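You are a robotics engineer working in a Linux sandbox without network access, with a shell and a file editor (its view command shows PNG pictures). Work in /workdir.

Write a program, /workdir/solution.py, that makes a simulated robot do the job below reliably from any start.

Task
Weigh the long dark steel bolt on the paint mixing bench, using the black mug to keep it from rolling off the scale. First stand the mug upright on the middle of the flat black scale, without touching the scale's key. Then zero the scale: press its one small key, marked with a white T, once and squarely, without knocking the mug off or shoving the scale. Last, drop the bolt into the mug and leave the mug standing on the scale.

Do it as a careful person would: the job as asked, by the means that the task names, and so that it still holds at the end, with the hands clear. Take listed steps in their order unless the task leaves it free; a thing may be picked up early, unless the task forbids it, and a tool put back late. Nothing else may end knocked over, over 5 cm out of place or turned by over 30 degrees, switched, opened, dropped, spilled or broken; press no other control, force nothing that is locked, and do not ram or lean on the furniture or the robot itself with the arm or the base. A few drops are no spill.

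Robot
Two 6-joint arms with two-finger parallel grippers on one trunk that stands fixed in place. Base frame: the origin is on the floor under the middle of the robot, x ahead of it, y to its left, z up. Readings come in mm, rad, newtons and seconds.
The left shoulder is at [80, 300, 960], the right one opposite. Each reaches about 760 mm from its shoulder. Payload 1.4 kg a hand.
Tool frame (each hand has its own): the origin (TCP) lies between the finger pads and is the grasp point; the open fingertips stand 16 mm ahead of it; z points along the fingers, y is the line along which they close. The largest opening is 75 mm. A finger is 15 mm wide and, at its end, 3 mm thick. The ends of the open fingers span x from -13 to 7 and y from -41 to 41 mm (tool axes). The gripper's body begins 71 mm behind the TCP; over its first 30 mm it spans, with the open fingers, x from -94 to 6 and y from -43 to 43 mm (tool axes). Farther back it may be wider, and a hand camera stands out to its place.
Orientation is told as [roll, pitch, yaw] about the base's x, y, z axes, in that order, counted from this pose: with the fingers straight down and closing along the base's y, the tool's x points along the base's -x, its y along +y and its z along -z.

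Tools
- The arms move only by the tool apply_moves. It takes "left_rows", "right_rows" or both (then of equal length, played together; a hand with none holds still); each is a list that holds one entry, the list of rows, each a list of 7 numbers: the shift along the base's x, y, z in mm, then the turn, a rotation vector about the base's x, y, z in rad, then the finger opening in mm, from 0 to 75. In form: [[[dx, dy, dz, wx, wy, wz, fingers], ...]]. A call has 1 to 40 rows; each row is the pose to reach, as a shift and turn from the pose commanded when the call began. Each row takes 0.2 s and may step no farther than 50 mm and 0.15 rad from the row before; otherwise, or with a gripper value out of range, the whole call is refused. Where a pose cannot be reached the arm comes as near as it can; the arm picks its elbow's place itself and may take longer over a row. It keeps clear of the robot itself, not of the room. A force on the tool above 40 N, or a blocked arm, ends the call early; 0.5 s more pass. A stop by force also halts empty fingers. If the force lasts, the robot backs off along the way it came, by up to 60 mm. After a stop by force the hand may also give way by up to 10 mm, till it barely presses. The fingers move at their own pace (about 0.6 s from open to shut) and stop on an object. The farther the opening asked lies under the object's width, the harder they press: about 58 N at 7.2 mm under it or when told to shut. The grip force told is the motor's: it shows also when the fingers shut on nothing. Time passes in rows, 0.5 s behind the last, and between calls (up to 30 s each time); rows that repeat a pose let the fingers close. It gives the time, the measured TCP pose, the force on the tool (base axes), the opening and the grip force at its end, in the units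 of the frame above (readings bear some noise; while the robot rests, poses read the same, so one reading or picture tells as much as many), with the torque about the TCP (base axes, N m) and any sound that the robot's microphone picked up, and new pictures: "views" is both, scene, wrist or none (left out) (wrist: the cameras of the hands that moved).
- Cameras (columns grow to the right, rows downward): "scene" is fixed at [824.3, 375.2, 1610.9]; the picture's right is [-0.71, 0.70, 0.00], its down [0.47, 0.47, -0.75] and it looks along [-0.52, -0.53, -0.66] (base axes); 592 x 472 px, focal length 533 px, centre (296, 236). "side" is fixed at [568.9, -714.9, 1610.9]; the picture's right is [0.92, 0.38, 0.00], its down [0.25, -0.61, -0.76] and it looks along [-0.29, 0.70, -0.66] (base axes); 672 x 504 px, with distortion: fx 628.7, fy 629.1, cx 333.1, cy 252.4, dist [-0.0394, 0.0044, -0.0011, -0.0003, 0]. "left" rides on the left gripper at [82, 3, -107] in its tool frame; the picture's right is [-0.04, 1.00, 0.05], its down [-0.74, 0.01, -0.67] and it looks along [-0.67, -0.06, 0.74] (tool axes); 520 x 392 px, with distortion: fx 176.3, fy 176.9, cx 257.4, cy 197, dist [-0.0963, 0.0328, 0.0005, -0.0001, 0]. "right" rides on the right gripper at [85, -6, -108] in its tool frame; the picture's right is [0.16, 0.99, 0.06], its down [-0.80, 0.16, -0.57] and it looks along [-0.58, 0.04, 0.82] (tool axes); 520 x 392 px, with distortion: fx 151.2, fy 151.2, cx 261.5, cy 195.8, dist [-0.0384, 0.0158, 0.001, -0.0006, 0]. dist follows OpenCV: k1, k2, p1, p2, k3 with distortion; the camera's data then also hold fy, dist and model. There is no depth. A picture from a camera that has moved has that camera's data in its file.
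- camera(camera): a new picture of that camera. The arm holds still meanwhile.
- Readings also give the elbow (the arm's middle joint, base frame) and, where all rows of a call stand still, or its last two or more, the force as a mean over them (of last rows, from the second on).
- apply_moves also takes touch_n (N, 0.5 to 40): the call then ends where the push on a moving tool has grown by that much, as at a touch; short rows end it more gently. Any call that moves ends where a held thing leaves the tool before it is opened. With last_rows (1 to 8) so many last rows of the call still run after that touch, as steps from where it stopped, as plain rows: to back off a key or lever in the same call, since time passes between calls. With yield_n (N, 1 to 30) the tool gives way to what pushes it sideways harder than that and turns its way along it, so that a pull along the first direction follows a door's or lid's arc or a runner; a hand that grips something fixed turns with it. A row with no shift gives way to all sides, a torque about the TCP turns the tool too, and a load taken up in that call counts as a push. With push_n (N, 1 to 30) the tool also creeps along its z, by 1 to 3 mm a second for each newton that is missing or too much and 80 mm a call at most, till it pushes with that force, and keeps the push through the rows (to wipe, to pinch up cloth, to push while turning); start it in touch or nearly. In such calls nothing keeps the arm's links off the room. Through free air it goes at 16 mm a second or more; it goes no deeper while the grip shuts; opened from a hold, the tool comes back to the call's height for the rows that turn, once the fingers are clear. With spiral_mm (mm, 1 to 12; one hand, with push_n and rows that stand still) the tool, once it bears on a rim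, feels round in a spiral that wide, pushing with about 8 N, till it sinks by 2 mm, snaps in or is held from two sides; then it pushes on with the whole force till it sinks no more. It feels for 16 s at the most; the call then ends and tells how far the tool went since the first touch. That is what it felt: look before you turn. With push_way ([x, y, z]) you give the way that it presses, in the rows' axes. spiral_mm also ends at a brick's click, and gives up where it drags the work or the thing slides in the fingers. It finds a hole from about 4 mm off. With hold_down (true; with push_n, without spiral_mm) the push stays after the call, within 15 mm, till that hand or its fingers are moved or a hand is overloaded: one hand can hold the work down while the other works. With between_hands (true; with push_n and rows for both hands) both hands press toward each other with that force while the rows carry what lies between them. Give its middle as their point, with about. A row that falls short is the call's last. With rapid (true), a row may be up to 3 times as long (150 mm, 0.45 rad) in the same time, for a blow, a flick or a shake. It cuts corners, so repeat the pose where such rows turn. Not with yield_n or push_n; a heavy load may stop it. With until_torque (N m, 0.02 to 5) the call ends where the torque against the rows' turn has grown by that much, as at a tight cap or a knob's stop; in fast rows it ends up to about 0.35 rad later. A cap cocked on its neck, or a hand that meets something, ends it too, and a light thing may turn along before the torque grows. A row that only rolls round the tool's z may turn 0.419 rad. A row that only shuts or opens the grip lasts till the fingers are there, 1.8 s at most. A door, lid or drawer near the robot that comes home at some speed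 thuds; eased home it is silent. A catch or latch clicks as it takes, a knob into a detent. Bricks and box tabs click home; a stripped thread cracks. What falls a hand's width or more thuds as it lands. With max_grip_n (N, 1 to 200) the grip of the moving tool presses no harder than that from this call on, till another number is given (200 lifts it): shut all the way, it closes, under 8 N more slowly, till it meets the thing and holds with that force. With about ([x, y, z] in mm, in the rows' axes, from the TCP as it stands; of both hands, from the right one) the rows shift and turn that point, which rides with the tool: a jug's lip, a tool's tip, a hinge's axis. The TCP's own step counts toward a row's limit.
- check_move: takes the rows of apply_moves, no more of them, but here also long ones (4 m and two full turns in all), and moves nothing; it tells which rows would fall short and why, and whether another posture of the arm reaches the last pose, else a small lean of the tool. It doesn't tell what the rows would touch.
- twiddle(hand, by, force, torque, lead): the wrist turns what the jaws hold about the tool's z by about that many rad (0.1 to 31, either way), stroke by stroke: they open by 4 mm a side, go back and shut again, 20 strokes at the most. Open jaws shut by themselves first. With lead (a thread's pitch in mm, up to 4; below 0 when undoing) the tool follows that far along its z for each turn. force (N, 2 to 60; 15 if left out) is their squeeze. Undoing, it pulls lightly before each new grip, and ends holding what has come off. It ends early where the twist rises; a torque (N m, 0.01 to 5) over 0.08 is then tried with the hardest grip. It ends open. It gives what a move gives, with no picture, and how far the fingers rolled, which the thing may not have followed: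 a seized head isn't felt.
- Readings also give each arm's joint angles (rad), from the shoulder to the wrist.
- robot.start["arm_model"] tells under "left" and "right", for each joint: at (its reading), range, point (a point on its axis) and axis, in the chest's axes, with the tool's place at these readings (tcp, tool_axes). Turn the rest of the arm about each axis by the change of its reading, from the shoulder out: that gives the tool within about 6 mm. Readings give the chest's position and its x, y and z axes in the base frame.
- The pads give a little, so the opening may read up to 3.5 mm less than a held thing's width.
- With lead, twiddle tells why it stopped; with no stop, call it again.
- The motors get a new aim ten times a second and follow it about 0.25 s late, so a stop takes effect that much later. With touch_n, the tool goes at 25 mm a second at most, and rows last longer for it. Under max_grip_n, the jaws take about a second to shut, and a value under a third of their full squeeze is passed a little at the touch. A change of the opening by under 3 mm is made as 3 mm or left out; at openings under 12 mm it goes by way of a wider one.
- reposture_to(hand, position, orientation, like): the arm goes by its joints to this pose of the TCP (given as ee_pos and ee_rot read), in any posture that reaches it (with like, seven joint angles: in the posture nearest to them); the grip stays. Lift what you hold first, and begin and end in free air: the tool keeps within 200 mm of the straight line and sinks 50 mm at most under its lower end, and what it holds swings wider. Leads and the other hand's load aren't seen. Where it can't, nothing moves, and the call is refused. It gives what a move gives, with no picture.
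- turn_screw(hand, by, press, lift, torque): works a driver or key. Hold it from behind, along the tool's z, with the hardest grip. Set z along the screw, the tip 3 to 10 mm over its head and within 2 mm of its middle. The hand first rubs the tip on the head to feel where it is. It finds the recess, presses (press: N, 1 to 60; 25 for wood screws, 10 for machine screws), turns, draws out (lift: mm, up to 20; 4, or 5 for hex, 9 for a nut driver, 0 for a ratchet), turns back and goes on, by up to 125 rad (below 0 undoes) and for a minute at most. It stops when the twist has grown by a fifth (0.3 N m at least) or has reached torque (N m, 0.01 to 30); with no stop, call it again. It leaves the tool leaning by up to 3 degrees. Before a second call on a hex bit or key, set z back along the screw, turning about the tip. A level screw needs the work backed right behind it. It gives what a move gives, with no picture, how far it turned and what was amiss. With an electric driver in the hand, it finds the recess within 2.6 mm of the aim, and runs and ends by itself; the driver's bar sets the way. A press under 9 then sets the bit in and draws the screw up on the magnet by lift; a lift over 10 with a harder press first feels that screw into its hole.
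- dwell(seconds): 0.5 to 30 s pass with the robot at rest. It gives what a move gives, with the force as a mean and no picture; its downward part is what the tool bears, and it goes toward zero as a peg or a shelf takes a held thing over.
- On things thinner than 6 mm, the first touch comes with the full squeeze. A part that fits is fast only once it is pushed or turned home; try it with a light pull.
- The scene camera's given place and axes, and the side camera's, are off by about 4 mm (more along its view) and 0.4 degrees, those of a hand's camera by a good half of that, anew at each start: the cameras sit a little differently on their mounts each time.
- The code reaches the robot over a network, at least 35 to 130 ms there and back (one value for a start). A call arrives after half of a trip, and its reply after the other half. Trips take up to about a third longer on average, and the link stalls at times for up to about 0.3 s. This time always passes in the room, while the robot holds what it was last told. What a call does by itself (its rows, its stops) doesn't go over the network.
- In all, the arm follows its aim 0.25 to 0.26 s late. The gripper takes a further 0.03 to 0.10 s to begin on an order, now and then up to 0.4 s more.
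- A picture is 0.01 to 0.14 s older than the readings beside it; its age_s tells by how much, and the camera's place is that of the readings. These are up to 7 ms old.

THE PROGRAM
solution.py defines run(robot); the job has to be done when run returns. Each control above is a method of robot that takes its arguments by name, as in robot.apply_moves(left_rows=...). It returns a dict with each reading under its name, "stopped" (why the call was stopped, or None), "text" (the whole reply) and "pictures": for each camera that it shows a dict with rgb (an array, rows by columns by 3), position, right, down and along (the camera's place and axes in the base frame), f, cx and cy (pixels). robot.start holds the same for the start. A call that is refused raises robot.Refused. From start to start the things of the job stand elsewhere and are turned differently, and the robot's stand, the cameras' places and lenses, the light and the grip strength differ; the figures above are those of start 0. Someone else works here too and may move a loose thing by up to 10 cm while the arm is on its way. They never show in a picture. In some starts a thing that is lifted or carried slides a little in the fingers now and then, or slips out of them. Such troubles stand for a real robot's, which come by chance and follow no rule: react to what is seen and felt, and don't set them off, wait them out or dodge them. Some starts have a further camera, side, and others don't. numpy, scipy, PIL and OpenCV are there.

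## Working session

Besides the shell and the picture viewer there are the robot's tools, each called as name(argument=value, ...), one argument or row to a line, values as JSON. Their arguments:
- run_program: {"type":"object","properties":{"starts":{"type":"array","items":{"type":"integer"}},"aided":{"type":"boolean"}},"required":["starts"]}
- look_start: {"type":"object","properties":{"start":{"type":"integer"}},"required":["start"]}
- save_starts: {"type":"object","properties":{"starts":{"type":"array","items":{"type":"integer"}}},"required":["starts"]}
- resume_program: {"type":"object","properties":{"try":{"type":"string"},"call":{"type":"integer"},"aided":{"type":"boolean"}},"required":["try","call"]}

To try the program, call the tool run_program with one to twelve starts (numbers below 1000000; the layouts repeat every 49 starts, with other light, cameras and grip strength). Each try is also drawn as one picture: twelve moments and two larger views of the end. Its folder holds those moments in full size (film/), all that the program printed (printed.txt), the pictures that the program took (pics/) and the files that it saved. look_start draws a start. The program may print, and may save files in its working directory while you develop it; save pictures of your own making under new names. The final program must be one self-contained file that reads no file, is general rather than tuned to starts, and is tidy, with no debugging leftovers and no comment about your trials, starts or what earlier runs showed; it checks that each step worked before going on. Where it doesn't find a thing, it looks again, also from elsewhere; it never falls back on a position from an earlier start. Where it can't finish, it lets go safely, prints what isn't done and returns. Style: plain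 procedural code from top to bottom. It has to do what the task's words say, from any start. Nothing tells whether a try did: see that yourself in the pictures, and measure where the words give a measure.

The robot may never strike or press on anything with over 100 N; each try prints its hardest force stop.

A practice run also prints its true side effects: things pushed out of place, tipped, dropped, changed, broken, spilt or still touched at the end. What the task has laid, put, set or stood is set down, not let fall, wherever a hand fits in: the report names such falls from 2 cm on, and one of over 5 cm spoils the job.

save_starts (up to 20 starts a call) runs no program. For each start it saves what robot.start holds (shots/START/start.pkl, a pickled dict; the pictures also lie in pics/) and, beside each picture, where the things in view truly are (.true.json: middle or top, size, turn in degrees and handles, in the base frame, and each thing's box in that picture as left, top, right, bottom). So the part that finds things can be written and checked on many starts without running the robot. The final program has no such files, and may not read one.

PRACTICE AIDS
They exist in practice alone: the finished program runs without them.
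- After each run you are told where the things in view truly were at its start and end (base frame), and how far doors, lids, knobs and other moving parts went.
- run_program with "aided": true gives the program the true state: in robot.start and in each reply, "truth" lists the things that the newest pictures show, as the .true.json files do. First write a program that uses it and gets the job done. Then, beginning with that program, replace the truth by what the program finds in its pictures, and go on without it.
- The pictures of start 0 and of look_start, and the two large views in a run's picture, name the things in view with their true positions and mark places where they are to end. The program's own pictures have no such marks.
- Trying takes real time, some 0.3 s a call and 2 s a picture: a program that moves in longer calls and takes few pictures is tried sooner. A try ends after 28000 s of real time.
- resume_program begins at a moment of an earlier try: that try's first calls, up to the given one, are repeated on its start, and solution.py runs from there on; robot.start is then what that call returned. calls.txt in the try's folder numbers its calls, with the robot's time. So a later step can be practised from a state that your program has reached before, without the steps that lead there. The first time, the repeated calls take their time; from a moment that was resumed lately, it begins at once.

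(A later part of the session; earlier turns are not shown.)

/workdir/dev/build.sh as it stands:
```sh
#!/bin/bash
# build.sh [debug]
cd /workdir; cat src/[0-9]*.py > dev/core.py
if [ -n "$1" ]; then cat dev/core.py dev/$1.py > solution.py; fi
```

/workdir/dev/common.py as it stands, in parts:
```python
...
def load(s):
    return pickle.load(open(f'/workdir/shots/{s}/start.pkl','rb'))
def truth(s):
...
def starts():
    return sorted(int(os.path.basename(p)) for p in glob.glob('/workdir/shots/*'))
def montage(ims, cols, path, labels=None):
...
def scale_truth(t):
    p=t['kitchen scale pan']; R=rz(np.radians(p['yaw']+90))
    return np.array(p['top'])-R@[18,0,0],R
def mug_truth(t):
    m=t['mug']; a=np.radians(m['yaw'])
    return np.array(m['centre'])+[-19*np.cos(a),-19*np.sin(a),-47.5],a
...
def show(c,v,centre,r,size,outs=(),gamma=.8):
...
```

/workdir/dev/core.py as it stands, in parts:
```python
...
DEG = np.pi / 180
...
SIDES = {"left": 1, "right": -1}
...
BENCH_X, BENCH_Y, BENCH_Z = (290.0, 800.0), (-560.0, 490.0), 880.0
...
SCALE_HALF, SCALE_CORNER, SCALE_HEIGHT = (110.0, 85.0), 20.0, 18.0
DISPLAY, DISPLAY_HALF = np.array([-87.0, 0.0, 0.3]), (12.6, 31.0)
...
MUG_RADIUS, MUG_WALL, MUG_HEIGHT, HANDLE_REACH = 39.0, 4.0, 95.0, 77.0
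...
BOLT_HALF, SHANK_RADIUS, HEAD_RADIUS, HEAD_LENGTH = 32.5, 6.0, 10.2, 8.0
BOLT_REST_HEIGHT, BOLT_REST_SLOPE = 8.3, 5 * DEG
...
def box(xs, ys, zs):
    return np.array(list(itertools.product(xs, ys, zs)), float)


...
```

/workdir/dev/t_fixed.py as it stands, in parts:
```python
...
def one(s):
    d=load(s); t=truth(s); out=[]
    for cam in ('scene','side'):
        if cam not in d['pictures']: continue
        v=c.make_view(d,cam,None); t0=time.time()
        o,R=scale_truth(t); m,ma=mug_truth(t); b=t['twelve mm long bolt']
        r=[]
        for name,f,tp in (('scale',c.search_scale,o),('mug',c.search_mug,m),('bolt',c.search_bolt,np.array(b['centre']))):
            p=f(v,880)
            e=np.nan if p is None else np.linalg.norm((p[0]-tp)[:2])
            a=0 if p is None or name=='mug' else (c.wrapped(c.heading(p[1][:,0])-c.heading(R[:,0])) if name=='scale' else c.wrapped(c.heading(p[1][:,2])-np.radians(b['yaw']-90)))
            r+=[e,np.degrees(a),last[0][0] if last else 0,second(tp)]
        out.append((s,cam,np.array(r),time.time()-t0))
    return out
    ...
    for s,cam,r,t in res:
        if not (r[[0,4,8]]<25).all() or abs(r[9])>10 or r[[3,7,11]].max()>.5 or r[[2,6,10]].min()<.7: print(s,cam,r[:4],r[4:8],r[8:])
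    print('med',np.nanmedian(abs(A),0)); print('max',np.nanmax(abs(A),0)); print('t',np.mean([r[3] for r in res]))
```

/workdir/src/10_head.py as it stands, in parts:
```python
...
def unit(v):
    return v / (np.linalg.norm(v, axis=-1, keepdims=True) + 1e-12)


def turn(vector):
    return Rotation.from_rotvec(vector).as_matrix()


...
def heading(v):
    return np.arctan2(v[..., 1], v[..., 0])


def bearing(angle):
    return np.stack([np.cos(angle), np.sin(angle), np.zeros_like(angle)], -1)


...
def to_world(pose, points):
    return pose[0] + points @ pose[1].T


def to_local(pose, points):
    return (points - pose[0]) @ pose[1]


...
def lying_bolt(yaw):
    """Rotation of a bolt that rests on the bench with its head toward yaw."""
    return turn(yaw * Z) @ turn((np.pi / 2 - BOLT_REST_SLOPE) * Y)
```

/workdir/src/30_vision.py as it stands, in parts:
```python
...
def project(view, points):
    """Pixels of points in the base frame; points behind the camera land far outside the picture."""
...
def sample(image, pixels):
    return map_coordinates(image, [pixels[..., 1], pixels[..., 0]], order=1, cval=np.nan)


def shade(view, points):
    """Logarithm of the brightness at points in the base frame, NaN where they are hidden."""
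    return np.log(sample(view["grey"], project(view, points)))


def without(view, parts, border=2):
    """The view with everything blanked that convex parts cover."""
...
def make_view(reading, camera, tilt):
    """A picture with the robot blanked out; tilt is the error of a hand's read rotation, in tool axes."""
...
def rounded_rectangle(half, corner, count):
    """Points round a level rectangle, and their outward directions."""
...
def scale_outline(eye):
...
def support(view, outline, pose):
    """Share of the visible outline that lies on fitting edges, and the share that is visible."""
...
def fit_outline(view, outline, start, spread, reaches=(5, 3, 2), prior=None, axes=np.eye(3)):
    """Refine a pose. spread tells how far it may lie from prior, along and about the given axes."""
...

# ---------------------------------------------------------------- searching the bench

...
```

View /workdir/view/a.png

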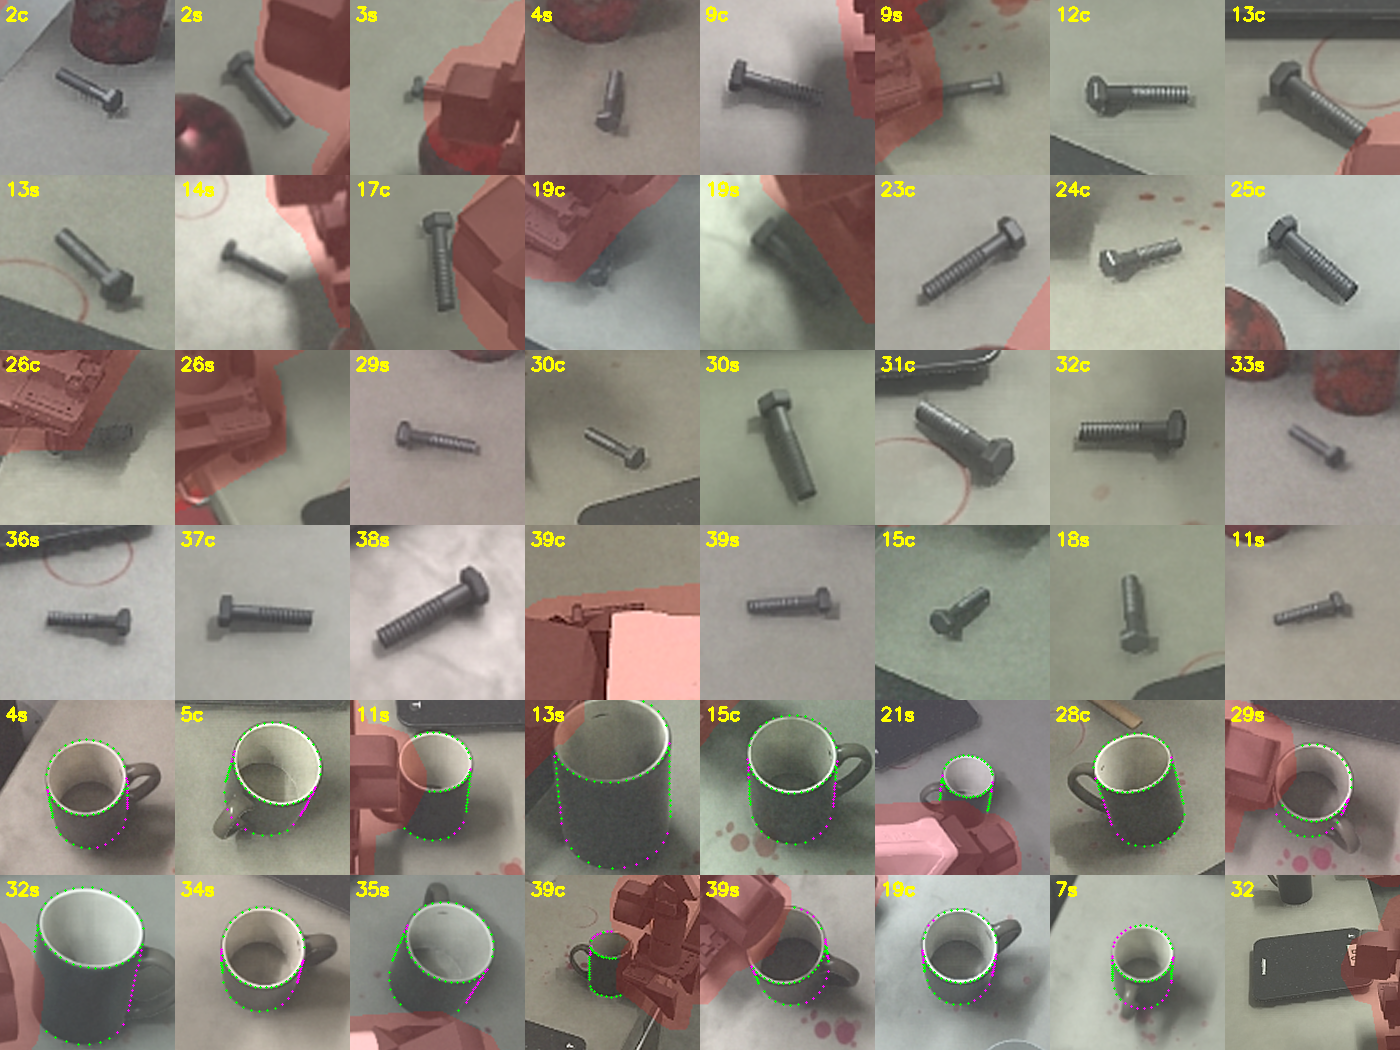

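```bash
cd /workdir/src; python3 - <<'EOF'
s=open('30_vision.py').read()
i=s.index('# ---------------------------------------------------------------- searching the bench')
open('30_vision.py','w').write(s[:i])
EOF
cat > 35_search.py <<'EOF'
# ---------------------------------------------------------------- searching the bench

def bench_grid(height, step, near=None, radius=0.0):
    xs, ys = (BENCH_X, BENCH_Y) if near is None else [(c - radius, c + radius) for c in near[:2]]
    x, y = np.meshgrid(np.arange(*xs, step), np.arange(*ys, step), indexing="ij")
    return np.stack([x, y, np.full_like(x, height)], -1)


def correlate(image, kernel):
    return cv2.filter2D(image.astype(np.float32), -1, kernel.astype(np.float32), borderType=cv2.BORDER_CONSTANT)


def peaks(score, count, apart):
    places = np.argwhere((score == maximum_filter(score, apart)) & (score > 1e-3))
    return sorted(map(tuple, places), key=lambda place: -score[place])[:count]


def mean_seen(values):
    """Mean over the last axis in which hidden samples count as zero, unless they are few."""
    return np.nansum(values, -1) / np.maximum(np.isfinite(values).sum(-1), 0.5 * values.shape[-1])


def is_colourless(view, points):
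    pixels = project(view, points)
    colour = np.nansum([sample(view["rgb"][..., k], pixels) + 12 for k in range(3)], 1) + 1e-6
    colour /= np.median(view["rgb"][::8, ::8], (0, 1)) + 12
    return colour.max() < 1.35 * colour.min()


def best_of(fits, least):
    """The pose with the best rating among (rating, pose) pairs, or None if none rates high enough."""
    rating, pose = max(fits, key=lambda fit: fit[0], default=(0, None))
    return pose if rating >= least else None


def rate_scale(view, pose):
    """A scale has to fit its outline and to show a bright display."""
    glass, away = rounded_rectangle(DISPLAY_HALF, 0, 4)
    contrast = (shade(view, to_world(pose, DISPLAY + glass - 3 * away))
                - shade(view, to_world(pose, DISPLAY + glass + 5 * away)))
    return support(view, scale_outline, pose)[0] * (mean_seen(np.clip(contrast, -0.2, 0.2)) > 0.13)


def search_scale(view, bench):
    step = 4.0
    grid = bench_grid(bench + SCALE_HEIGHT, step)
    slope = np.nan_to_num(np.gradient(cv2.GaussianBlur(shade(view, grid), (0, 0), 0.7)))
    slope /= np.linalg.norm(slope, axis=0) + 0.05
    rotations, rows, scores = turn(np.outer(np.arange(-180, 180, 4) * DEG, Z)), scale_outline(Z), []
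    for rotation in rotations:
        cells = np.round(rows[:, :3] @ rotation.T / step).astype(int)[:, :2]
        half = np.abs(cells).max()
        kernel = np.zeros((2 * half + 1, 2 * half + 1, 3))
        np.add.at(kernel, tuple((cells + half).T), rows[:, 6:9] @ rotation.T * rows[:, 9:])
        scores.append(correlate(slope[0], kernel[..., 0]) + correlate(slope[1], kernel[..., 1]))
    best = np.argmax(scores, 0)
    if view["name"] in SIDES:
        spread, reaches = (30, 30, 20, 0.1, 0.1, 0.2), (14, 10, 8, 6, 4, 3, 2)
    else:
        spread, reaches = (20, 20, 0.1, 1e-3, 1e-3, 0.2), (5, 3, 2)
    poses = [fit_outline(view, scale_outline, (grid[place], rotations[best[place]]), spread, reaches)
             for place in peaks(np.max(scores, 0), 3, 13)]
    return best_of([(rate_scale(view, pose), pose) for pose in poses], 0.66)


def rate_mug(view, pose):
    """A mug has to fit its outline and to show a bright rim on a black body."""
    toward = heading(to_local(pose, view["eye"]))
    front = bearing(toward + np.linspace(-0.9, 0.9, 11))
    rim = shade(view, to_world(pose, (MUG_RADIUS - MUG_WALL / 2) * front))
    body = to_world(pose, MUG_RADIUS * front - 22 * Z)
    plausible = is_colourless(view, body) and mean_seen(np.clip(rim - shade(view, body), -0.6, 0.6)) > 0.42
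    return support(view, mug_outline, pose)[0] * plausible


def search_mug(view, foot, near=None, radius=0.0):
    """The pose of an upright mug whose foot is at about that height."""
    step = 2.0
    grid = bench_grid(foot + MUG_HEIGHT, step, near, radius + 2 * MUG_RADIUS)
    level = shade(view, grid)
    ridge = cv2.morphologyEx(np.nan_to_num(level, nan=10.0), cv2.MORPH_TOPHAT, np.ones((9, 9), np.uint8))
    ridge = np.where(np.isfinite(level), np.minimum(ridge, 0.35), 0)
    off_rim = np.abs(np.hypot(*np.mgrid[-26:27, -26:27]) * step - (MUG_RADIUS - MUG_WALL / 2))
    ring, beside = off_rim < 2.5, (off_rim > 7) & (off_rim < 12)
    score = correlate(ridge, ring / ring.sum() - 0.7 * beside / beside.sum())
    if view["name"] in SIDES:
        spread, reaches = (20, 20, 6, 0.015, 0.015, 1e-4), (10, 6, 4, 2)
    else:
        spread, reaches = (20, 20, 0.1, 1e-3, 1e-3, 1e-4), (4, 3, 2)
    poses = [fit_outline(view, mug_outline, (grid[place], np.eye(3)), spread, reaches)
             for place in peaks(score, 8, 9)]
    return best_of([(rate_mug(view, pose), pose) for pose in poses], 0.55)


def handle_evidence(view, pose):
    """For directions round the mug, 5 degrees apart: how much the picture shows a handle there."""
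    outward = bearing(np.arange(72) * 5 * DEG)[:, None]
    arc = np.linspace(-65, 65, 9)[:, None] * DEG
    eye = to_local(pose, view["eye"])

    def shades(swell, shift=0.0):
        points = (outward * (MUG_RADIUS + (33 + swell) * np.cos(arc)) + shift * np.cross(Z, outward)
                  + Z * ((30 + swell) * np.sin(arc) - 44))
        ray = unit(points - eye)
        along = eye + ray[..., None, :] * (np.linalg.norm(eye) + np.arange(-120, 200, 6))[:, None]
        on_body = (np.hypot(along[..., 0], along[..., 1]) < MUG_RADIUS + 1) & (np.abs(along[..., 2] + 47) < 49)
        return np.where(on_body.any(-1), np.nan, shade(view, to_world(pose, points)))

    handle = shades(0)
    contrast = np.fmax(np.fmin(shades(11), shades(-11)), np.fmin(shades(0, 14), shades(0, -14))) - handle
    return np.nansum(np.clip(contrast, 0, 0.3) - 0.1, 1)


def rate_bolt(view, pose):
    """Correlation of the bolt's silhouette with the darkness in and round it."""
    ring = bearing(np.arange(12) * 30 * DEG)
    shank = np.vstack([SHANK_RADIUS * ring + z * Z for z in (-BOLT_HALF, BOLT_HALF)])
    head = np.vstack([HEAD_RADIUS * ring + z * Z for z in (BOLT_HALF - HEAD_LENGTH, BOLT_HALF)])
    mask = np.zeros(view["grey"].shape, np.uint8)
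    for part in (shank, head):
        pixels = np.clip(project(view, to_world(pose, part)), -2000, 2000)
        cv2.fillConvexPoly(mask, cv2.convexHull(np.round(16 * pixels).astype(np.int32)), 255, cv2.LINE_8, 4)
    border = int(np.clip(11 * view["focal"][0] / np.linalg.norm(pose[0] - view["eye"]), 4, 25))
    around = cv2.dilate(mask, cv2.getStructuringElement(cv2.MORPH_ELLIPSE, (2 * border + 1,) * 2)) > 0
    around &= np.isfinite(view["grey"])
    inside, level = mask[around] > 0, np.log(view["grey"][around])
    if min(inside.sum(), (~inside).sum()) < 30 or support(view, bolt_outline, pose)[1] < 0.7:
        return 0.0
    dark, bright = np.median(level[inside]), np.median(level[~inside])
    if bright - dark < 0.12 or not is_colourless(view, to_world(pose, np.outer(np.linspace(-28, 28, 15), Z))):
        return 0.0
    return -np.corrcoef(inside, np.maximum(level, dark))[0, 1]


def search_bolt(view, bench, near=None, radius=0.0):
    step = 2.0
    grid = bench_grid(bench + BOLT_REST_HEIGHT, step, near, radius + 2 * BOLT_HALF)
    level = shade(view, grid)
    seen, level = np.isfinite(level), np.nan_to_num(level - 4.5)
    yaws, scores = np.arange(0, 180, 10) * DEG, []
    for yaw in yaws:
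        along, across = np.abs(np.tensordot(turn(-yaw * Z)[:2, :2], np.mgrid[-30:31, -30:31] * step, 1))
        bar = (along < BOLT_HALF - 2) & (across < SHANK_RADIUS)
        ring = (along < BOLT_HALF + 20) & (across < 24) & ((along > BOLT_HALF + 10) | (across > 14))
        count = np.maximum(correlate(seen, ring), 1)
        bright = correlate(level, ring) / count
        unevenness = np.sqrt(np.abs(correlate(level ** 2, ring) / count - bright ** 2))
        dark = correlate(level, bar) / np.maximum(correlate(seen, bar), 1)
        scores.append(np.minimum(bright - dark, 0.6) / (unevenness + 0.06) * (correlate(seen, bar) > 0.7 * bar.sum()))
    best = np.argmax(scores, 0)
    spread = (10, 10, 1.5 if view["name"] in SIDES else 0.1, 1e-3, 1e-3, 0.3)
    poses = [fit_outline(view, bolt_outline, (grid[place], lying_bolt(yaws[best[place]] + flip)), spread, (5, 3, 2))
             for place in peaks(np.max(scores, 0), 4, 13) for flip in (0, np.pi)]
    return best_of([(rate_bolt(view, pose), pose) for pose in poses], 0.68)


EOF
cd ../dev; ./build.sh; sed -i 's/or r\[\[3,7,11\]\].max()>.5 or r\[\[2,6,10\]\].min()<.7/or r[3]>.62 or r[7]>.5 or r[11]>.66/' t_fixed.py; OMP_NUM_THREADS=1 python3 t_fixed.py
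```

```text
0 scene [5.65 0.34 0.8  0.  ] [10.74  0.    0.89  0.  ] [ 5.   -0.29  0.86  0.67]
0 side [ 5.83 -0.24  0.92  0.53] [5.79 0.   0.81 0.35] [  6.32 -11.52   0.77   0.  ]
2 scene [ 6.88 -1.1   0.93  0.55] [8.95 0.   0.83 0.  ] [nan 0.  0.6 0.6]
2 side [1.16 0.26 0.93 0.63] [3.48 0.   0.87 0.  ] [6.24 0.83 0.79 0.52]
3 side [7.65 0.29 0.97 0.58] [9.03 0.   0.9  0.  ] [nan 0.  0.6 0.6]
4 scene [ 2.11 -0.14  0.94  0.63] [3.84 0.   0.8  0.  ] [ nan 0.   0.62 0.53]
4 side [ 9.9  -0.67  0.91  0.63] [5.63 0.   0.7  0.29] [ nan 0.   0.68 0.43]
6 scene [14.7   0.48  0.92  0.55] [18.1  0.   0.9  0. ] [12.32  1.01  0.82  0.73]
9 scene [ 8.98 -0.13  0.81  0.65] [8.98 0.   0.96 0.  ] [ nan 0.   0.53 0.53]
9 side [ 6.19 -1.    0.88  0.65] [1.13 0.   0.83 0.  ] [ nan 0.   0.64 0.64]
13 scene [20.99  1.68  0.88  0.63] [25.55  0.    0.73  0.  ] [18.55 -7.28  0.73  0.  ]
13 side [ 1.77 -0.4   0.91  0.54] [nan  0.  0.  0.] [ 9.68 -1.12  0.74  0.  ]
14 scene [ 2.13 -0.13  0.88  0.53] [4.19 0.   0.77 0.  ] [ nan 0.   0.53 0.51]
14 side [10.05  0.32  0.89  0.58] [8.88 0.   0.67 0.  ] [ nan 0.   0.57 0.57]
15 scene [ 5.39 -0.54  0.87  0.65] [5.26 0.   0.62 0.37] [ 7.43 -8.28  0.7   0.45]
16 side [ 5.66 -0.02  0.82  0.54] [11.81  0.    0.91  0.  ] [ 8.75 -1.17  0.8   0.68]
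17 scene [6.01 0.06 0.89 0.58] [10.6   0.    0.87  0.16] [   4.19 -176.65    0.69    0.49]
17 side [ 2.42 -0.99  0.94  0.53] [2.89 0.   0.63 0.  ] [ nan 0.   0.58 0.48]
19 scene [12.36 -0.04  0.89  0.53] [9.48 0.   0.6  0.  ] [ nan 0.   0.57 0.57]
19 side [6.15 0.37 0.87 0.53] [6.36 0.   0.92 0.  ] [ nan 0.   0.66 0.66]
21 scene [ 2.75 -0.3   0.9   0.57] [0.85 0.   0.65 0.  ] [1.7  0.41 0.72 0.7 ]
21 side [17.94 -0.56  0.92  0.56] [12.12  0.    0.69  0.29] [17.75  0.79  0.75  0.72]
22 side [ 7.1  -0.86  0.94  0.62] [6.64 0.   0.81 0.23] [8.26 0.92 0.76 0.71]
23 side [15.44  0.36  0.91  0.54] [13.14  0.    0.78  0.61] [11.04  0.18  0.88  0.62]
24 scene [3.79 0.1  0.85 0.72] [3.58 0.   0.86 0.26] [  6.99 -11.79   0.69   0.49]
25 scene [3.31 0.58 0.84 0.56] [6.67 0.   0.91 0.  ] [  3.64 177.05   0.76   0.58]
26 scene [ 7.13 -0.08  0.84  0.55] [4.52 0.   0.76 0.  ] [ nan 0.   0.55 0.55]
26 side [10.88 -0.11  0.91  0.57] [10.82  0.    0.69  0.  ] [ nan 0.   0.65 0.65]
29 side [ 1.33 -0.11  0.83  0.61] [ nan 0.   0.31 0.31] [ 2.7  -1.    0.77  0.72]
30 scene [12.05 -1.13  0.75  0.64] [6.85 0.   0.77 0.  ] [nan 0.  0.4 0.4]
30 side [7.9  0.65 0.89 0.  ] [6.91 0.   0.87 0.  ] [  7.42 179.05   0.79   0.61]
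31 side [3.04 0.05 0.91 0.6 ] [5.82 0.   0.78 0.  ] [ nan 0.   0.63 0.52]
32 scene [nan  0.  0.  0.] [14.76  0.    0.95  0.  ] [3.8  7.44 0.71 0.46]
32 side [ 8.01 -0.71  0.72  0.  ] [3.89 0.   0.76 0.  ] [ nan 0.   0.65 0.  ]
33 side [ 2.35 -0.41  0.9   0.64] [2.24 0.   0.85 0.  ] [2.61 0.79 0.8  0.61]
37 side [16.01 -0.84  0.91  0.54] [9.9 0.  0.7 0. ] [251.32 117.     0.69   0.69]
38 scene [ 8.1  -0.97  0.88  0.54] [7.28 0.   0.85 0.  ] [ nan 0.   0.65 0.46]
38 side [4.17 0.28 0.85 0.61] [8.89 0.   0.97 0.  ] [   2.9  -176.43    0.74    0.45]
39 scene [5.91 0.3  0.92 0.74] [nan  0.  0.  0.] [ nan 0.   0.56 0.56]
39 side [ 6.32 -0.6   0.87  0.52] [nan  0.  0.  0.] [ 2.98 -6.02  0.82  0.  ]
med [6.68 0.37 0.89 0.55 7.13 0.   0.8  0.   6.63 1.   0.75 0.54]
max [ 20.99   1.68   0.97   0.74  25.55   0.     0.97   0.61 251.32 179.05   0.88   0.73]
t 1.0873098641633987
```

```bash
cd /workdir/dev; cat > m7.py <<'EOF'
from t_fixed import *
ims=[];lab=[]
for x in '2c 4c 4s 14c 17s 30c 31s 32s 38c 37s 25c 24c 0s 6c 21s 29s'.split():
    s=int(x[:-1]); v=c.make_view(load(s),'scene' if x[-1]=='c' else 'side',None)
    b=np.array(truth(s)['twelve mm long bolt']['centre'])
    c.search_bolt(v,880)
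    g=[(a,p) for a,p in last if np.linalg.norm(p[0]-b)<35]
    if x in('6c','21s','29s'): g=[(a,p) for a,p in last if np.linalg.norm(p[0]-b)>35]; b=g[0][1][0]; print(b)
    ims.append(show(c,v,b,28,220,[(c.bolt_outline,g[0][1])] if g else [])); lab.append(x+str([a for a,p in g]))
montage(ims,8,'/workdir/view/a.png',lab)
EOF
python3 m7.py
```

```text
[332.34  39.33 888.3 ]
[ 329.2  -411.36  888.3 ]
[303.35 455.04 888.3 ]
```

View /workdir/view/a.png

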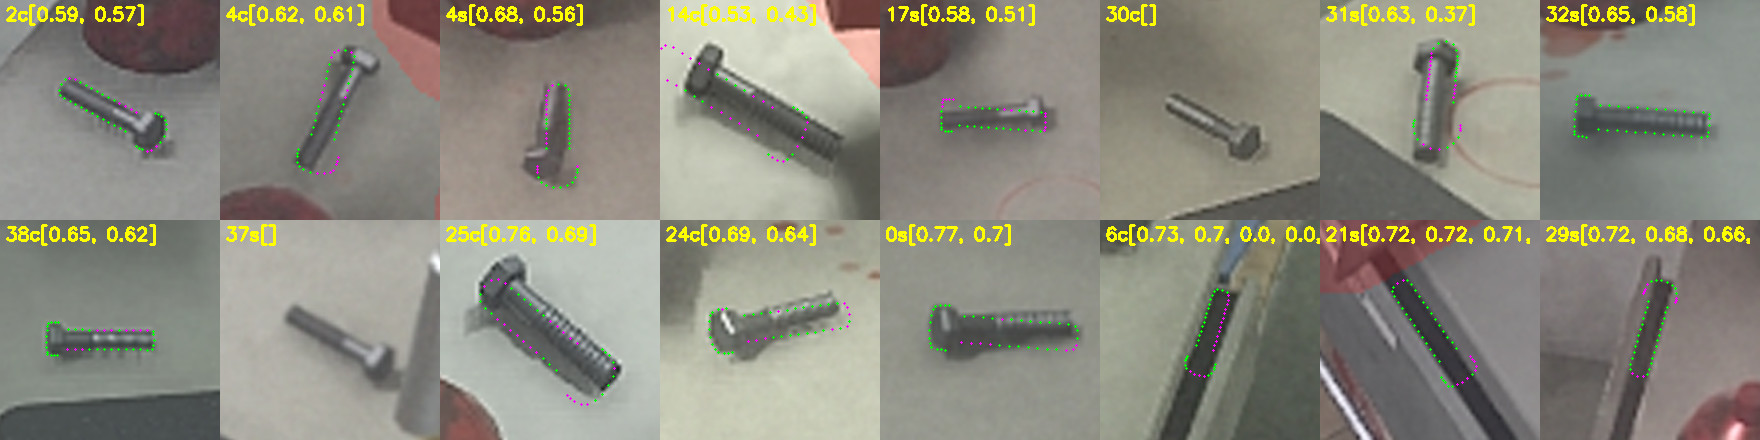

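```bash
cd /workdir/src; python3 - <<'EOF'
s=open('35_search.py').read()
i=s.index('def rate_bolt(')
s=s[:i]+'''def steel_view(view, grid):
    """The picture as a map of the bench, dark where something darker and bluer than the bench lies."""
    step = grid[1, 0, 0] - grid[0, 0, 0]
    pixels = project(view, grid)
    rgb = cv2.remap(view["rgb"], pixels.astype(np.float32), None, cv2.INTER_LINEAR, borderMode=cv2.BORDER_REPLICATE)
    bench = cv2.medianBlur(np.round(rgb).astype(np.uint8), 2 * int(32 / step) + 1)
    change = np.log((rgb + 12) / (bench + 12.0))
    darker = -change.mean(2)
    bluer = cv2.GaussianBlur(change[..., 2] - change[..., 0], (0, 0), 1.3 / step)
    steel = np.clip(np.abs(darker) / 0.45 + bluer / 0.1 - 0.25, 0, 1).astype(np.float32)
    steel = cv2.GaussianBlur(cv2.morphologyEx(steel, cv2.MORPH_CLOSE, np.ones((3, 3), np.uint8)), (0, 0), 0.7)
    grey = np.where(np.isfinite(sample(view["grey"], pixels)), 100 - 80 * steel, np.nan)
    return {"name": view["name"], "grey": grey, "eye": view["eye"], "axes": np.array([Y, X, -Z]).T,
            "focal": np.full(2, (view["eye"][2] - grid[0, 0, 2]) / step),
            "centre": (view["eye"] - grid[0, 0])[[1, 0]] / step, "dist": np.zeros(5)}


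def rate_bolt(view, pose):
    """Correlation of the bolt's silhouette with the darkness in and round it."""
    ring = bearing(np.arange(12) * 30 * DEG)
    shank = np.vstack([SHANK_RADIUS * ring + z * Z for z in (-BOLT_HALF, BOLT_HALF)])
    head = np.vstack([HEAD_RADIUS * ring + z * Z for z in (BOLT_HALF - HEAD_LENGTH, BOLT_HALF)])
    mask = np.zeros(view["grey"].shape, np.uint8)
    for part in (shank, head):
        pixels = np.clip(project(view, to_world(pose, part)), -2000, 2000)
        cv2.fillConvexPoly(mask, cv2.convexHull(np.round(16 * pixels).astype(np.int32)), 1, cv2.LINE_8, 4)
    around = (cv2.dilate(mask, np.ones((15, 15), np.uint8)) > 0) & np.isfinite(view["grey"])
    share, visible = support(view, bolt_outline, pose)
    if visible < 0.75 or share < 0.5:
        return 0.0
    return -np.corrcoef(mask[around], view["grey"][around])[0, 1]


def search_bolt(view, ground, near=None, radius=0.0):
    """The pose of a bolt that lies at about that height."""
    step = 1.5
    grid = bench_grid(ground + BOLT_REST_HEIGHT, step, near, radius + 3 * BOLT_HALF)
    view = steel_view(view, grid)
    steel = np.nan_to_num(100 - view["grey"], nan=25.0)
    yaws, scores = np.arange(0, 180, 10) * DEG, []
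    for yaw in yaws:
        along, across = np.abs(np.tensordot(turn(-yaw * Z)[:2, :2], np.mgrid[-40:41, -40:41] * step, 1))
        bar = (along < BOLT_HALF + 3) & (across < SHANK_RADIUS + 1)
        sides = (along < BOLT_HALF) & (across > 14) & (across < 24)
        ends = (along > BOLT_HALF + 9) & (along < BOLT_HALF + 22) & (across < 10)
        scores.append(correlate(steel, bar / bar.sum() - 0.7 * sides / sides.sum() - 0.7 * ends / ends.sum()))
    best = np.argmax(scores, 0)
    poses = [fit_outline(view, bolt_outline, (grid[place], lying_bolt(yaws[best[place]] + flip)),
                         (10, 10, 0.1, 1e-3, 1e-3, 0.3), (6, 4, 2))
             for place in peaks(np.max(scores, 0), 4, 17) for flip in (0, np.pi)]
    return best_of([(rate_bolt(view, pose), pose) for pose in poses], 0.72)


'''
open('35_search.py','w').write(s)
EOF
cd ../dev; ./build.sh; sed -i 's/if not (r\[\[0,4,8\]\]<25).all() or abs(r\[9\])>10 or r\[3\]>.62 or r\[7\]>.5 or r\[11\]>.66: print(s,cam,r\[:4\],r\[4:8\],r\[8:\])/if not r[8]<25 or abs(r[9])>6 or r[11]>.66 or r[10]<.78: print(s,cam,r[8:])/' t_fixed.py; OMP_NUM_THREADS=1 python3 t_fixed.py
cat > m7.py <<'EOF'
from t_fixed import *
ims=[];lab=[]
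for x in '2c 4c 4s 14c 17s 30c 31s 32s 38c 37s 25c 24c 0s 0c 9c 14s 19s 38s 18c 13c'.split():
    s=int(x[:-1]); v=c.make_view(load(s),'scene' if x[-1]=='c' else 'side',None)
    b=np.array(truth(s)['twelve mm long bolt']['centre'])
    sv=c.steel_view(v,c.bench_grid(888,1.5,b,100))
    ims.append(np.nan_to_num(sv['grey']*2.5,nan=128).astype(np.uint8)); lab.append(x)
montage(ims,10,'/workdir/view/a.png',lab)
EOF
python3 m7.py
```

```text
0 scene [ 4.57 -0.25  0.91  0.73]
0 side [ 6.47 -5.36  0.83  0.72]
2 scene [6.92 0.5  0.87 0.7 ]
2 side [ nan 0.   0.57 0.57]
3 scene [nan  0.  0.  0.]
3 side [ nan 0.   0.67 0.67]
4 scene [1.86 0.46 0.92 0.79]
4 side [10.83  0.99  0.88  0.74]
6 scene [12.15  1.16  0.91  0.79]
7 scene [6.67 1.59 0.91 0.67]
7 side [12.64 -1.54  0.87  0.72]
8 side [ nan 0.   0.38 0.38]
9 scene [ 8.17 -0.24  0.73  0.  ]
9 side [ nan 0.   0.64 0.64]
10 side [ 2.21 -0.68  0.77  0.66]
11 scene [nan  0.  0.  0.]
11 side [12.   -2.11  0.88  0.68]
12 scene [12.28 -1.35  0.83  0.72]
12 side [8.06 0.8  0.9  0.69]
13 scene [19.33 -7.75  0.75  0.  ]
15 scene [290.66  30.87   0.76   0.76]
15 side [ 8.14 -1.15  0.8   0.75]
17 scene [ nan 0.   0.71 0.71]
17 side [1.79 0.82 0.86 0.68]
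18 scene [ 7.29 -1.07  0.84  0.79]
18 side [3.59 0.88 0.92 0.73]
19 scene [nan  0.  0.  0.]
19 side [646.98 173.67   0.74   0.74]
20 scene [15.67  1.73  0.84  0.72]
20 side [3.19 5.42 0.81 0.73]
21 side [16.87 -0.34  0.9   0.77]
22 scene [2.06 0.61 0.9  0.73]
22 side [7.84 1.55 0.92 0.68]
23 side [11.29  0.57  0.94  0.71]
25 scene [ 2.66 -0.22  0.76  0.65]
25 side [6.94 0.81 0.91 0.7 ]
26 scene [nan 0.  0.6 0.6]
26 side [ 595.07 -116.34    0.82    0.82]
27 side [535.92 -26.64   0.79   0.79]
28 scene [4.31 0.17 0.81 0.67]
29 scene [254.43 -92.07   0.88   0.88]
29 side [ 2.2  -0.76  0.91  0.73]
30 scene [11.49  0.58  0.9   0.72]
31 scene [ nan 0.   0.68 0.68]
31 side [2.98 0.87 0.88 0.76]
32 scene [4.21 7.02 0.82 0.  ]
32 side [11.82 -2.23  0.84  0.71]
33 scene [ nan 0.   0.72 0.72]
34 side [ 6.82 -0.52  0.78  0.68]
35 side [2.03 1.27 0.93 0.8 ]
36 scene [ 4.62 -0.85  0.92  0.75]
36 side [513.57 -66.16   0.78   0.78]
37 scene [ nan 0.   0.62 0.62]
37 side [14.91 -0.42  0.9   0.76]
38 scene [ 9.93 -2.01  0.88  0.7 ]
39 scene [338.37  53.35   0.77   0.77]
39 side [ 7.36 -0.39  0.86  0.72]
med [6.68 0.37 0.89 0.55 7.13 0.   0.8  0.   6.93 0.83 0.86 0.68]
max [ 20.99   1.68   0.97   0.74  25.55   0.     0.97   0.61 646.98 173.67   0.94   0.88]
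t 0.8231556117534637
```

View /workdir/view/a.png

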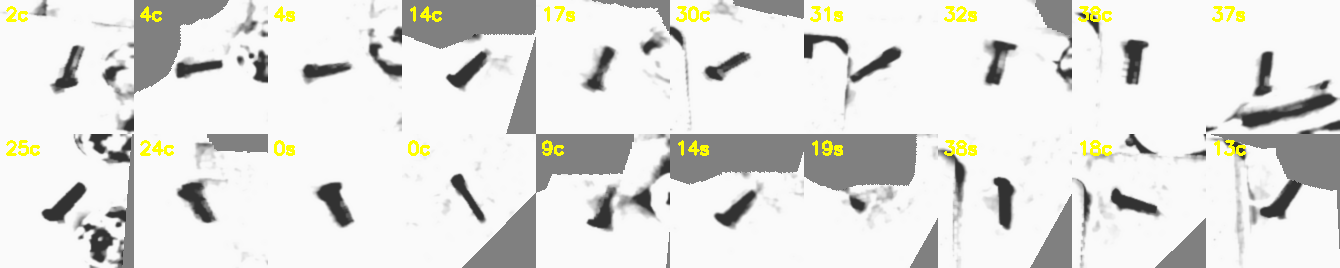

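```bash
cd /workdir/src; python3 - <<'EOF'
s=open('35_search.py').read()
i=s.index('def steel_view(')
s=s[:i]+'''def steel_view(view, grid):
    """The picture as a map of the bench, dark where something small stands out from what it lies on."""
    step = grid[1, 0, 0] - grid[0, 0, 0]
    pixels = project(view, grid)
    seen = np.isfinite(sample(view["grey"], pixels))
    rgb = cv2.remap(view["rgb"], pixels.astype(np.float32), None, cv2.INTER_LINEAR, borderMode=cv2.BORDER_REPLICATE)
    ground = cv2.medianBlur(np.round(rgb).astype(np.uint8), 2 * int(32 / step) + 1)
    change = np.log((rgb + 12) / (ground + 12.0)).astype(np.float32)
    darker = -change.mean(2)
    bluer = cv2.GaussianBlur(change[..., 2] - change[..., 0], (0, 0), 1.3 / step)
    steel = np.abs(darker) / 0.45 + np.minimum(bluer / 0.1, 1.0)
    strongest = cv2.dilate(cv2.GaussianBlur(steel * seen, (0, 0), 3 / step), np.ones((15, 15), np.uint8))
    steel = np.clip(2 * steel / np.maximum(strongest, 1.0) - 0.5, 0, 1)
    steel = cv2.GaussianBlur(cv2.morphologyEx(steel, cv2.MORPH_CLOSE, np.ones((3, 3), np.uint8)), (0, 0), 0.7)
    slope = np.linalg.norm(np.gradient(cv2.GaussianBlur(np.log(rgb.mean(2) + 12), (0, 0), 2 / step), step), axis=0)
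    _, labels, stats, _ = cv2.connectedComponentsWithStats(((slope < 0.02) & seen).astype(np.uint8), connectivity=4)
    return {"name": view["name"], "grey": np.where(seen, 100 - 80 * steel, np.nan), "darker": darker,
            "plain": labels * (stats[labels, cv2.CC_STAT_AREA] * step ** 2 > 8000),
            "eye": view["eye"], "axes": np.array([Y, X, -Z]).T,
            "focal": np.full(2, (view["eye"][2] - grid[0, 0, 2]) / step),
            "centre": (view["eye"] - grid[0, 0])[[1, 0]] / step, "dist": np.zeros(5)}


def rate_bolt(view, pose):
    """How well the bolt's silhouette matches the map; it has to lie on one plain surface."""
    ring = bearing(np.arange(12) * 30 * DEG)
    shank = np.vstack([SHANK_RADIUS * ring + z * Z for z in (-BOLT_HALF, BOLT_HALF)])
    head = np.vstack([HEAD_RADIUS * ring + z * Z for z in (BOLT_HALF - HEAD_LENGTH, BOLT_HALF)])
    mask = np.zeros(view["grey"].shape, np.uint8)
    for part in (shank, head):
        pixels = np.clip(project(view, to_world(pose, part)), -2000, 2000)
        cv2.fillConvexPoly(mask, cv2.convexHull(np.round(16 * pixels).astype(np.int32)), 1, cv2.LINE_8, 4)
    away, seen = cv2.distanceTransform(1 - mask, cv2.DIST_L2, 3), np.isfinite(view["grey"])
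    close, around = seen & (away < 8), seen & (away > 7) & (away < 14)
    if (mask * seen).sum() < max(0.75 * mask.sum(), 200) or around.sum() < 300 or np.ptp(view["grey"][close]) < 40:
        return 0.0
    plain = np.bincount(view["plain"][around], minlength=2)[1:].max() / around.sum()
    return -np.corrcoef(mask[close], view["grey"][close])[0, 1] * min(plain / 0.7, 1.0)


def search_bolt(view, ground, near=None, radius=0.0):
    """The pose of a bolt that lies at about that height."""
    step = 1.5
    grid = bench_grid(ground + BOLT_REST_HEIGHT, step, near, radius + 3 * BOLT_HALF)
    view = steel_view(view, grid)
    steel = np.nan_to_num((100 - view["grey"]) / 80, nan=0.3)
    clutter = np.maximum(steel, 0.6 * (view["plain"] == 0))
    yaws, scores = np.arange(0, 180, 10) * DEG, []
    for yaw in yaws:
        along, across = np.abs(np.tensordot(turn(-yaw * Z)[:2, :2], np.mgrid[-40:41, -40:41] * step, 1))
        bar = (along < BOLT_HALF + 3) & (across < SHANK_RADIUS + 1)
        sides = (along < BOLT_HALF) & (across > 17) & (across < 28)
        ends = (along > BOLT_HALF + 12) & (along < BOLT_HALF + 25) & (across < 10)
        scores.append(correlate(steel, bar / bar.sum())
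                      - 0.7 * correlate(clutter, sides / sides.sum() + ends / ends.sum()))
    best = np.argmax(scores, 0)
    poses = [fit_outline(view, bolt_outline, (grid[place], lying_bolt(yaws[best[place]] + flip)),
                         (10, 10, 0.1, 1e-3, 1e-3, 0.3), (6, 4, 2))
             for place in peaks(np.max(scores, 0), 4, 17) for flip in (0, np.pi)]
    return best_of([(rate_bolt(view, pose), pose) for pose in poses], 0.72)


def scale_parts(scale):
    return [to_world(scale, box((-SCALE_HALF[0], SCALE_HALF[0]), (-SCALE_HALF[1], SCALE_HALF[1]), (0, -SCALE_HEIGHT)))]


def mug_parts(mug, radius=MUG_RADIUS):
    ring = radius * bearing(np.arange(16) * np.pi / 8)
    return [to_world(mug, np.vstack([ring, ring - MUG_HEIGHT * Z]))]


'''
open('35_search.py','w').write(s)
EOF
cd ../dev; ./build.sh; sed -i 's/            p=f(v,880)/            p=f(c.without(v,c.scale_parts(sp)) if name=="bolt" and sp else v,880)\n            if name=="scale": sp=p/' t_fixed.py;  OMP_NUM_THREADS=1 python3 t_fixed.py
```

```text
0 scene [ 4.25 -0.14  0.91  0.75]
0 side [ 7.1  -2.67  0.82  0.7 ]
1 scene [7.42 0.66 0.9  0.72]
2 side [ nan 0.   0.65 0.65]
3 scene [12.87  1.47  0.86  0.74]
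3 side [ nan 0.   0.67 0.67]
4 scene [256.64 -11.     0.83   0.83]
4 side [9.71 0.69 0.89 0.72]
6 scene [ 365.48 -145.73    0.94    0.94]
6 side [2.63 0.22 0.91 0.72]
7 side [12.23  1.24  0.86  0.8 ]
8 scene [3.38 0.01 0.86 0.74]
8 side [1.03 0.32 0.84 0.77]
9 scene [ nan 0.   0.71 0.71]
9 side [ nan 0.   0.69 0.69]
11 scene [ 9.67 -1.24  0.86  0.79]
11 side [11.86  0.52  0.89  0.75]
12 side [8.04 0.8  0.91 0.71]
13 scene [ nan 0.   0.69 0.69]
14 side [ 8.91 -1.2   0.83  0.7 ]
15 scene [ nan 0.   0.72 0.57]
15 side [ 8.79 -1.38  0.83  0.74]
16 side [0.53 0.14 0.88 0.73]
17 scene [2.76 1.09 0.85 0.72]
17 side [2.11 1.41 0.89 0.68]
18 scene [ 7.02 -1.09  0.86  0.8 ]
18 side [3.66 0.89 0.92 0.72]
19 scene [215.44  -9.46   0.72   0.72]
19 side [821.99 155.5    0.73   0.73]
20 scene [15.91  2.03  0.84  0.69]
20 side [3.84 0.04 0.86 0.73]
21 scene [ 2.54 -0.89  0.91  0.74]
23 side [12.49  0.25  0.9   0.68]
24 scene [365.34  44.48   0.81   0.81]
24 side [ 6.58 -0.61  0.85  0.73]
25 side [6.54 0.68 0.88 0.7 ]
26 scene [ nan 0.   0.58 0.58]
26 side [ 490.38 -178.91    0.73    0.73]
27 side [6.93 1.42 0.9  0.79]
28 scene [4.43 0.45 0.87 0.84]
30 scene [11.58  0.4   0.9   0.72]
30 side [ 6.8  -1.55  0.8   0.77]
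31 scene [ 4.12 -4.85  0.86  0.73]
31 side [1.73 0.62 0.91 0.69]
32 scene [4.03 5.81 0.86 0.69]
32 side [11.91 -1.44  0.83  0.8 ]
33 side [2.72 1.22 0.9  0.7 ]
34 scene [18.45 -1.38  0.93  0.74]
34 side [ 6.17 -0.05  0.8   0.67]
35 scene [11.06  0.44  0.92  0.79]
35 side [2.08 1.36 0.94 0.76]
36 scene [ 4.67 -0.8   0.92  0.78]
36 side [18.62  7.95  0.8   0.78]
37 scene [401.03  32.67   0.87   0.87]
37 side [14.91 -0.8   0.89  0.74]
38 scene [ 9.91 -2.29  0.88  0.76]
38 side [3.5  1.31 0.86 0.8 ]
39 scene [ nan 0.   0.63 0.63]
39 side [6.99 0.13 0.86 0.69]
med [6.68 0.37 0.89 0.55 7.13 0.   0.8  0.   6.96 0.8  0.86 0.71]
max [ 20.99   1.68   0.97   0.74  25.55   0.     0.97   0.61 821.99 178.91   0.94   0.94]
t 0.9799124658107757
```

```bash
cd /workdir/dev; cat > m7.py <<'EOF'
from t_fixed import *
ims=[];lab=[]
for x in '0c 4c 6c 7s 8s 11c 18c 24c 28c 27s 30s 32s 35c 36c 37c 38s 26s 19s 3c 21c'.split():
    s=int(x[:-1]); v=c.make_view(load(s),'scene' if x[-1]=='c' else 'side',None)
    b=np.array(truth(s)['twelve mm long bolt']['centre'])
    v=c.without(v,c.scale_parts(c.search_scale(v,880)))
    c.search_bolt(v,880)
    g=[(a,p) for a,p in last if np.linalg.norm(p[0]-b)>35]; b=g[0][1][0]
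    ims.append(show(c,v,b,35,160,[(c.bolt_outline,g[0][1])] if g else [])); lab.append(x)
montage(ims,10,'/workdir/view/a.png',lab)
EOF
python3 m7.py
```

```text
(no output)
```

View /workdir/view/a.png

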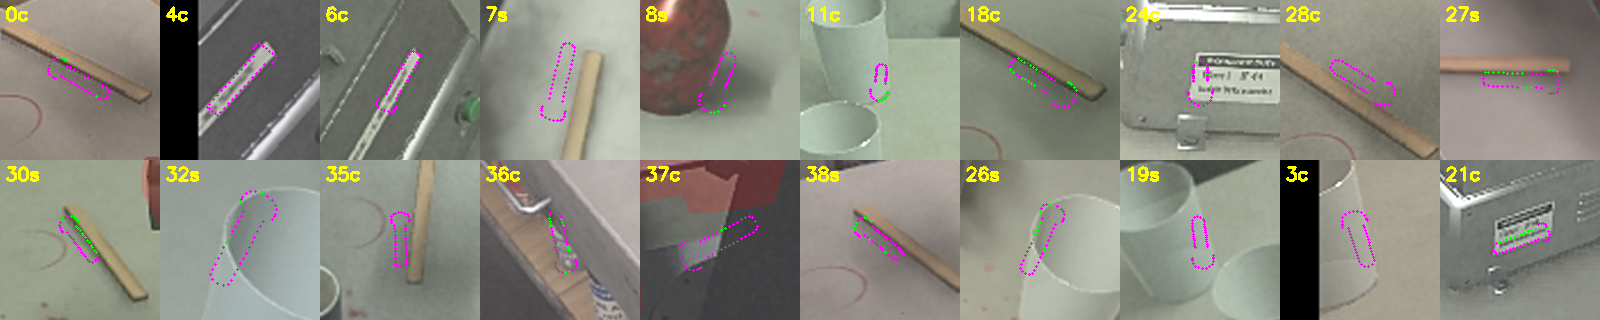

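```bash
cd /workdir/src; python3 - <<'EOF'
s=open('35_search.py').read()
s=s.replace('''    return -np.corrcoef(mask[close], view["grey"][close])[0, 1] * min(plain / 0.7, 1.0)
''','''    darker = np.percentile(view["darker"][mask > 0], 65)
    crisp = np.percentile(view["slope"][seen & (away < 2)], 70)
    return -np.corrcoef(mask[close], view["grey"][close])[0, 1] * min(plain / 0.7, darker / 0.15, crisp / 0.03, 1.0)
''').replace('''"darker": darker,
''','''"darker": darker, "slope": slope,
''').replace("it has to lie on one plain surface","it has to be dark and crisp, on one plain surface")
open('35_search.py','w').write(s)
EOF
cd ../dev; ./build.sh; OMP_NUM_THREADS=1 python3 t_fixed.py; cat > m8.py <<'EOF'
from common import *
import collections
D=collections.defaultdict(list)
for s in starts():
    t=truth(s); o,R=scale_truth(t); m=mug_truth(t)[0]; b=np.array(t['twelve mm long bolt']['centre'])
    for x in t['_all']:
        if 'centre' in x and x['centre'][2]>860:
            D[x['name']].append([np.linalg.norm((x['centre']-q)[:2]) for q in (m,o,b)]+x['centre'][:2]+list(x.get('size',[0,0,0])))
    f=lambda q: np.linalg.norm(np.maximum(abs((q-o)@R)[:2]-[110,85],0))
    D['edge'].append([f(m),0,f(b),0,0,0,0,0])
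for k,v in D.items(): v=np.array(v); print(k,len(v),'min d mug,scale,bolt',v.min(0)[:3].round(),'xy',v.min(0)[3:5],v.max(0)[3:5],v.max(0)[5:])
EOF
python3 m8.py
```

```text
2 side [nan 0.  0.5 0.5]
3 scene [12.87  1.47  0.86  0.68]
3 side [ nan 0.   0.48 0.48]
4 scene [ nan 0.   0.52 0.52]
6 scene [12.09  1.25  0.91  0.76]
6 side [2.63 0.22 0.91 0.72]
9 scene [ nan 0.   0.66 0.66]
9 side [ nan 0.   0.44 0.44]
13 scene [ nan 0.   0.27 0.27]
15 scene [ nan 0.   0.72 0.31]
15 side [ 8.79 -1.38  0.83  0.71]
18 scene [ 7.02 -1.09  0.86  0.76]
19 scene [ nan 0.   0.67 0.67]
19 side [ nan 0.   0.21 0.21]
23 side [12.49  0.25  0.9   0.68]
24 side [ 6.58 -0.61  0.85  0.73]
26 scene [ nan 0.   0.36 0.36]
26 side [ nan 0.   0.43 0.43]
30 side [ 6.8  -1.55  0.8   0.77]
33 side [2.72 1.22 0.9  0.7 ]
35 side [2.08 1.36 0.94 0.72]
36 side [18.62  7.95  0.8   0.45]
37 scene [ 8.52 -1.67  0.82  0.72]
37 side [14.91 -0.8   0.89  0.71]
39 scene [ nan 0.   0.39 0.39]
med [6.68 0.37 0.89 0.55 7.13 0.   0.8  0.   6.56 0.69 0.86 0.44]
max [20.99  1.68  0.97  0.74 25.55  0.    0.97  0.61 18.62  7.95  0.94  0.77]
t 0.8381774574518204
mug 40 min d mug,scale,bolt [ 19. 170. 346.] xy [ 393. -429.] [680. -86.] [116.  78.  95.]
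kitchen scale tare button 40 min d mug,scale,bolt [125. 101. 188.] xy [ 370. -239.] [540.  61.] [0. 0. 0.]
twelve mm long bolt 40 min d mug,scale,bolt [334. 142.   0.] xy [395. -27.] [679. 360.] [19. 65. 22.]
spray gun cup 79 min d mug,scale,bolt [531. 345.  92.] xy [363. 143.] [679. 520.] [ 78.  78. 115.]
stirring stick 40 min d mug,scale,bolt [129. 359. 536.] xy [ 339. -606.] [ 606. -267.] [200.  18.   8.]
engine enamel tin 69 min d mug,scale,bolt [709. 509. 237.] xy [334. 358.] [558. 807.] [86. 86. 98.]
gun washer start button 26 min d mug,scale,bolt [621. 434. 184.] xy [572. 351.] [738. 559.] [0. 0. 0.]
kitchen scale 36 min d mug,scale,bolt [161.   0. 142.] xy [ 457. -165.] [623. 119.] [170. 220.  18.]
edge 40 min d mug,scale,bolt [71.  0. 45.] xy [0. 0.] [0. 0.] [0. 0. 0.]
mixing cup 29 min d mug,scale,bolt [130. 319. 475.] xy [ 579. -562.] [ 801. -204.] [ 90.  88. 110.]
gun washer air valve 7 min d mug,scale,bolt [792. 605. 379.] xy [526. 582.] [652. 718.] [0. 0. 0.]
underseal tin 10 min d mug,scale,bolt [1005.  847.  583.] xy [323. 654.] [497. 810.] [86. 86. 98.]
```

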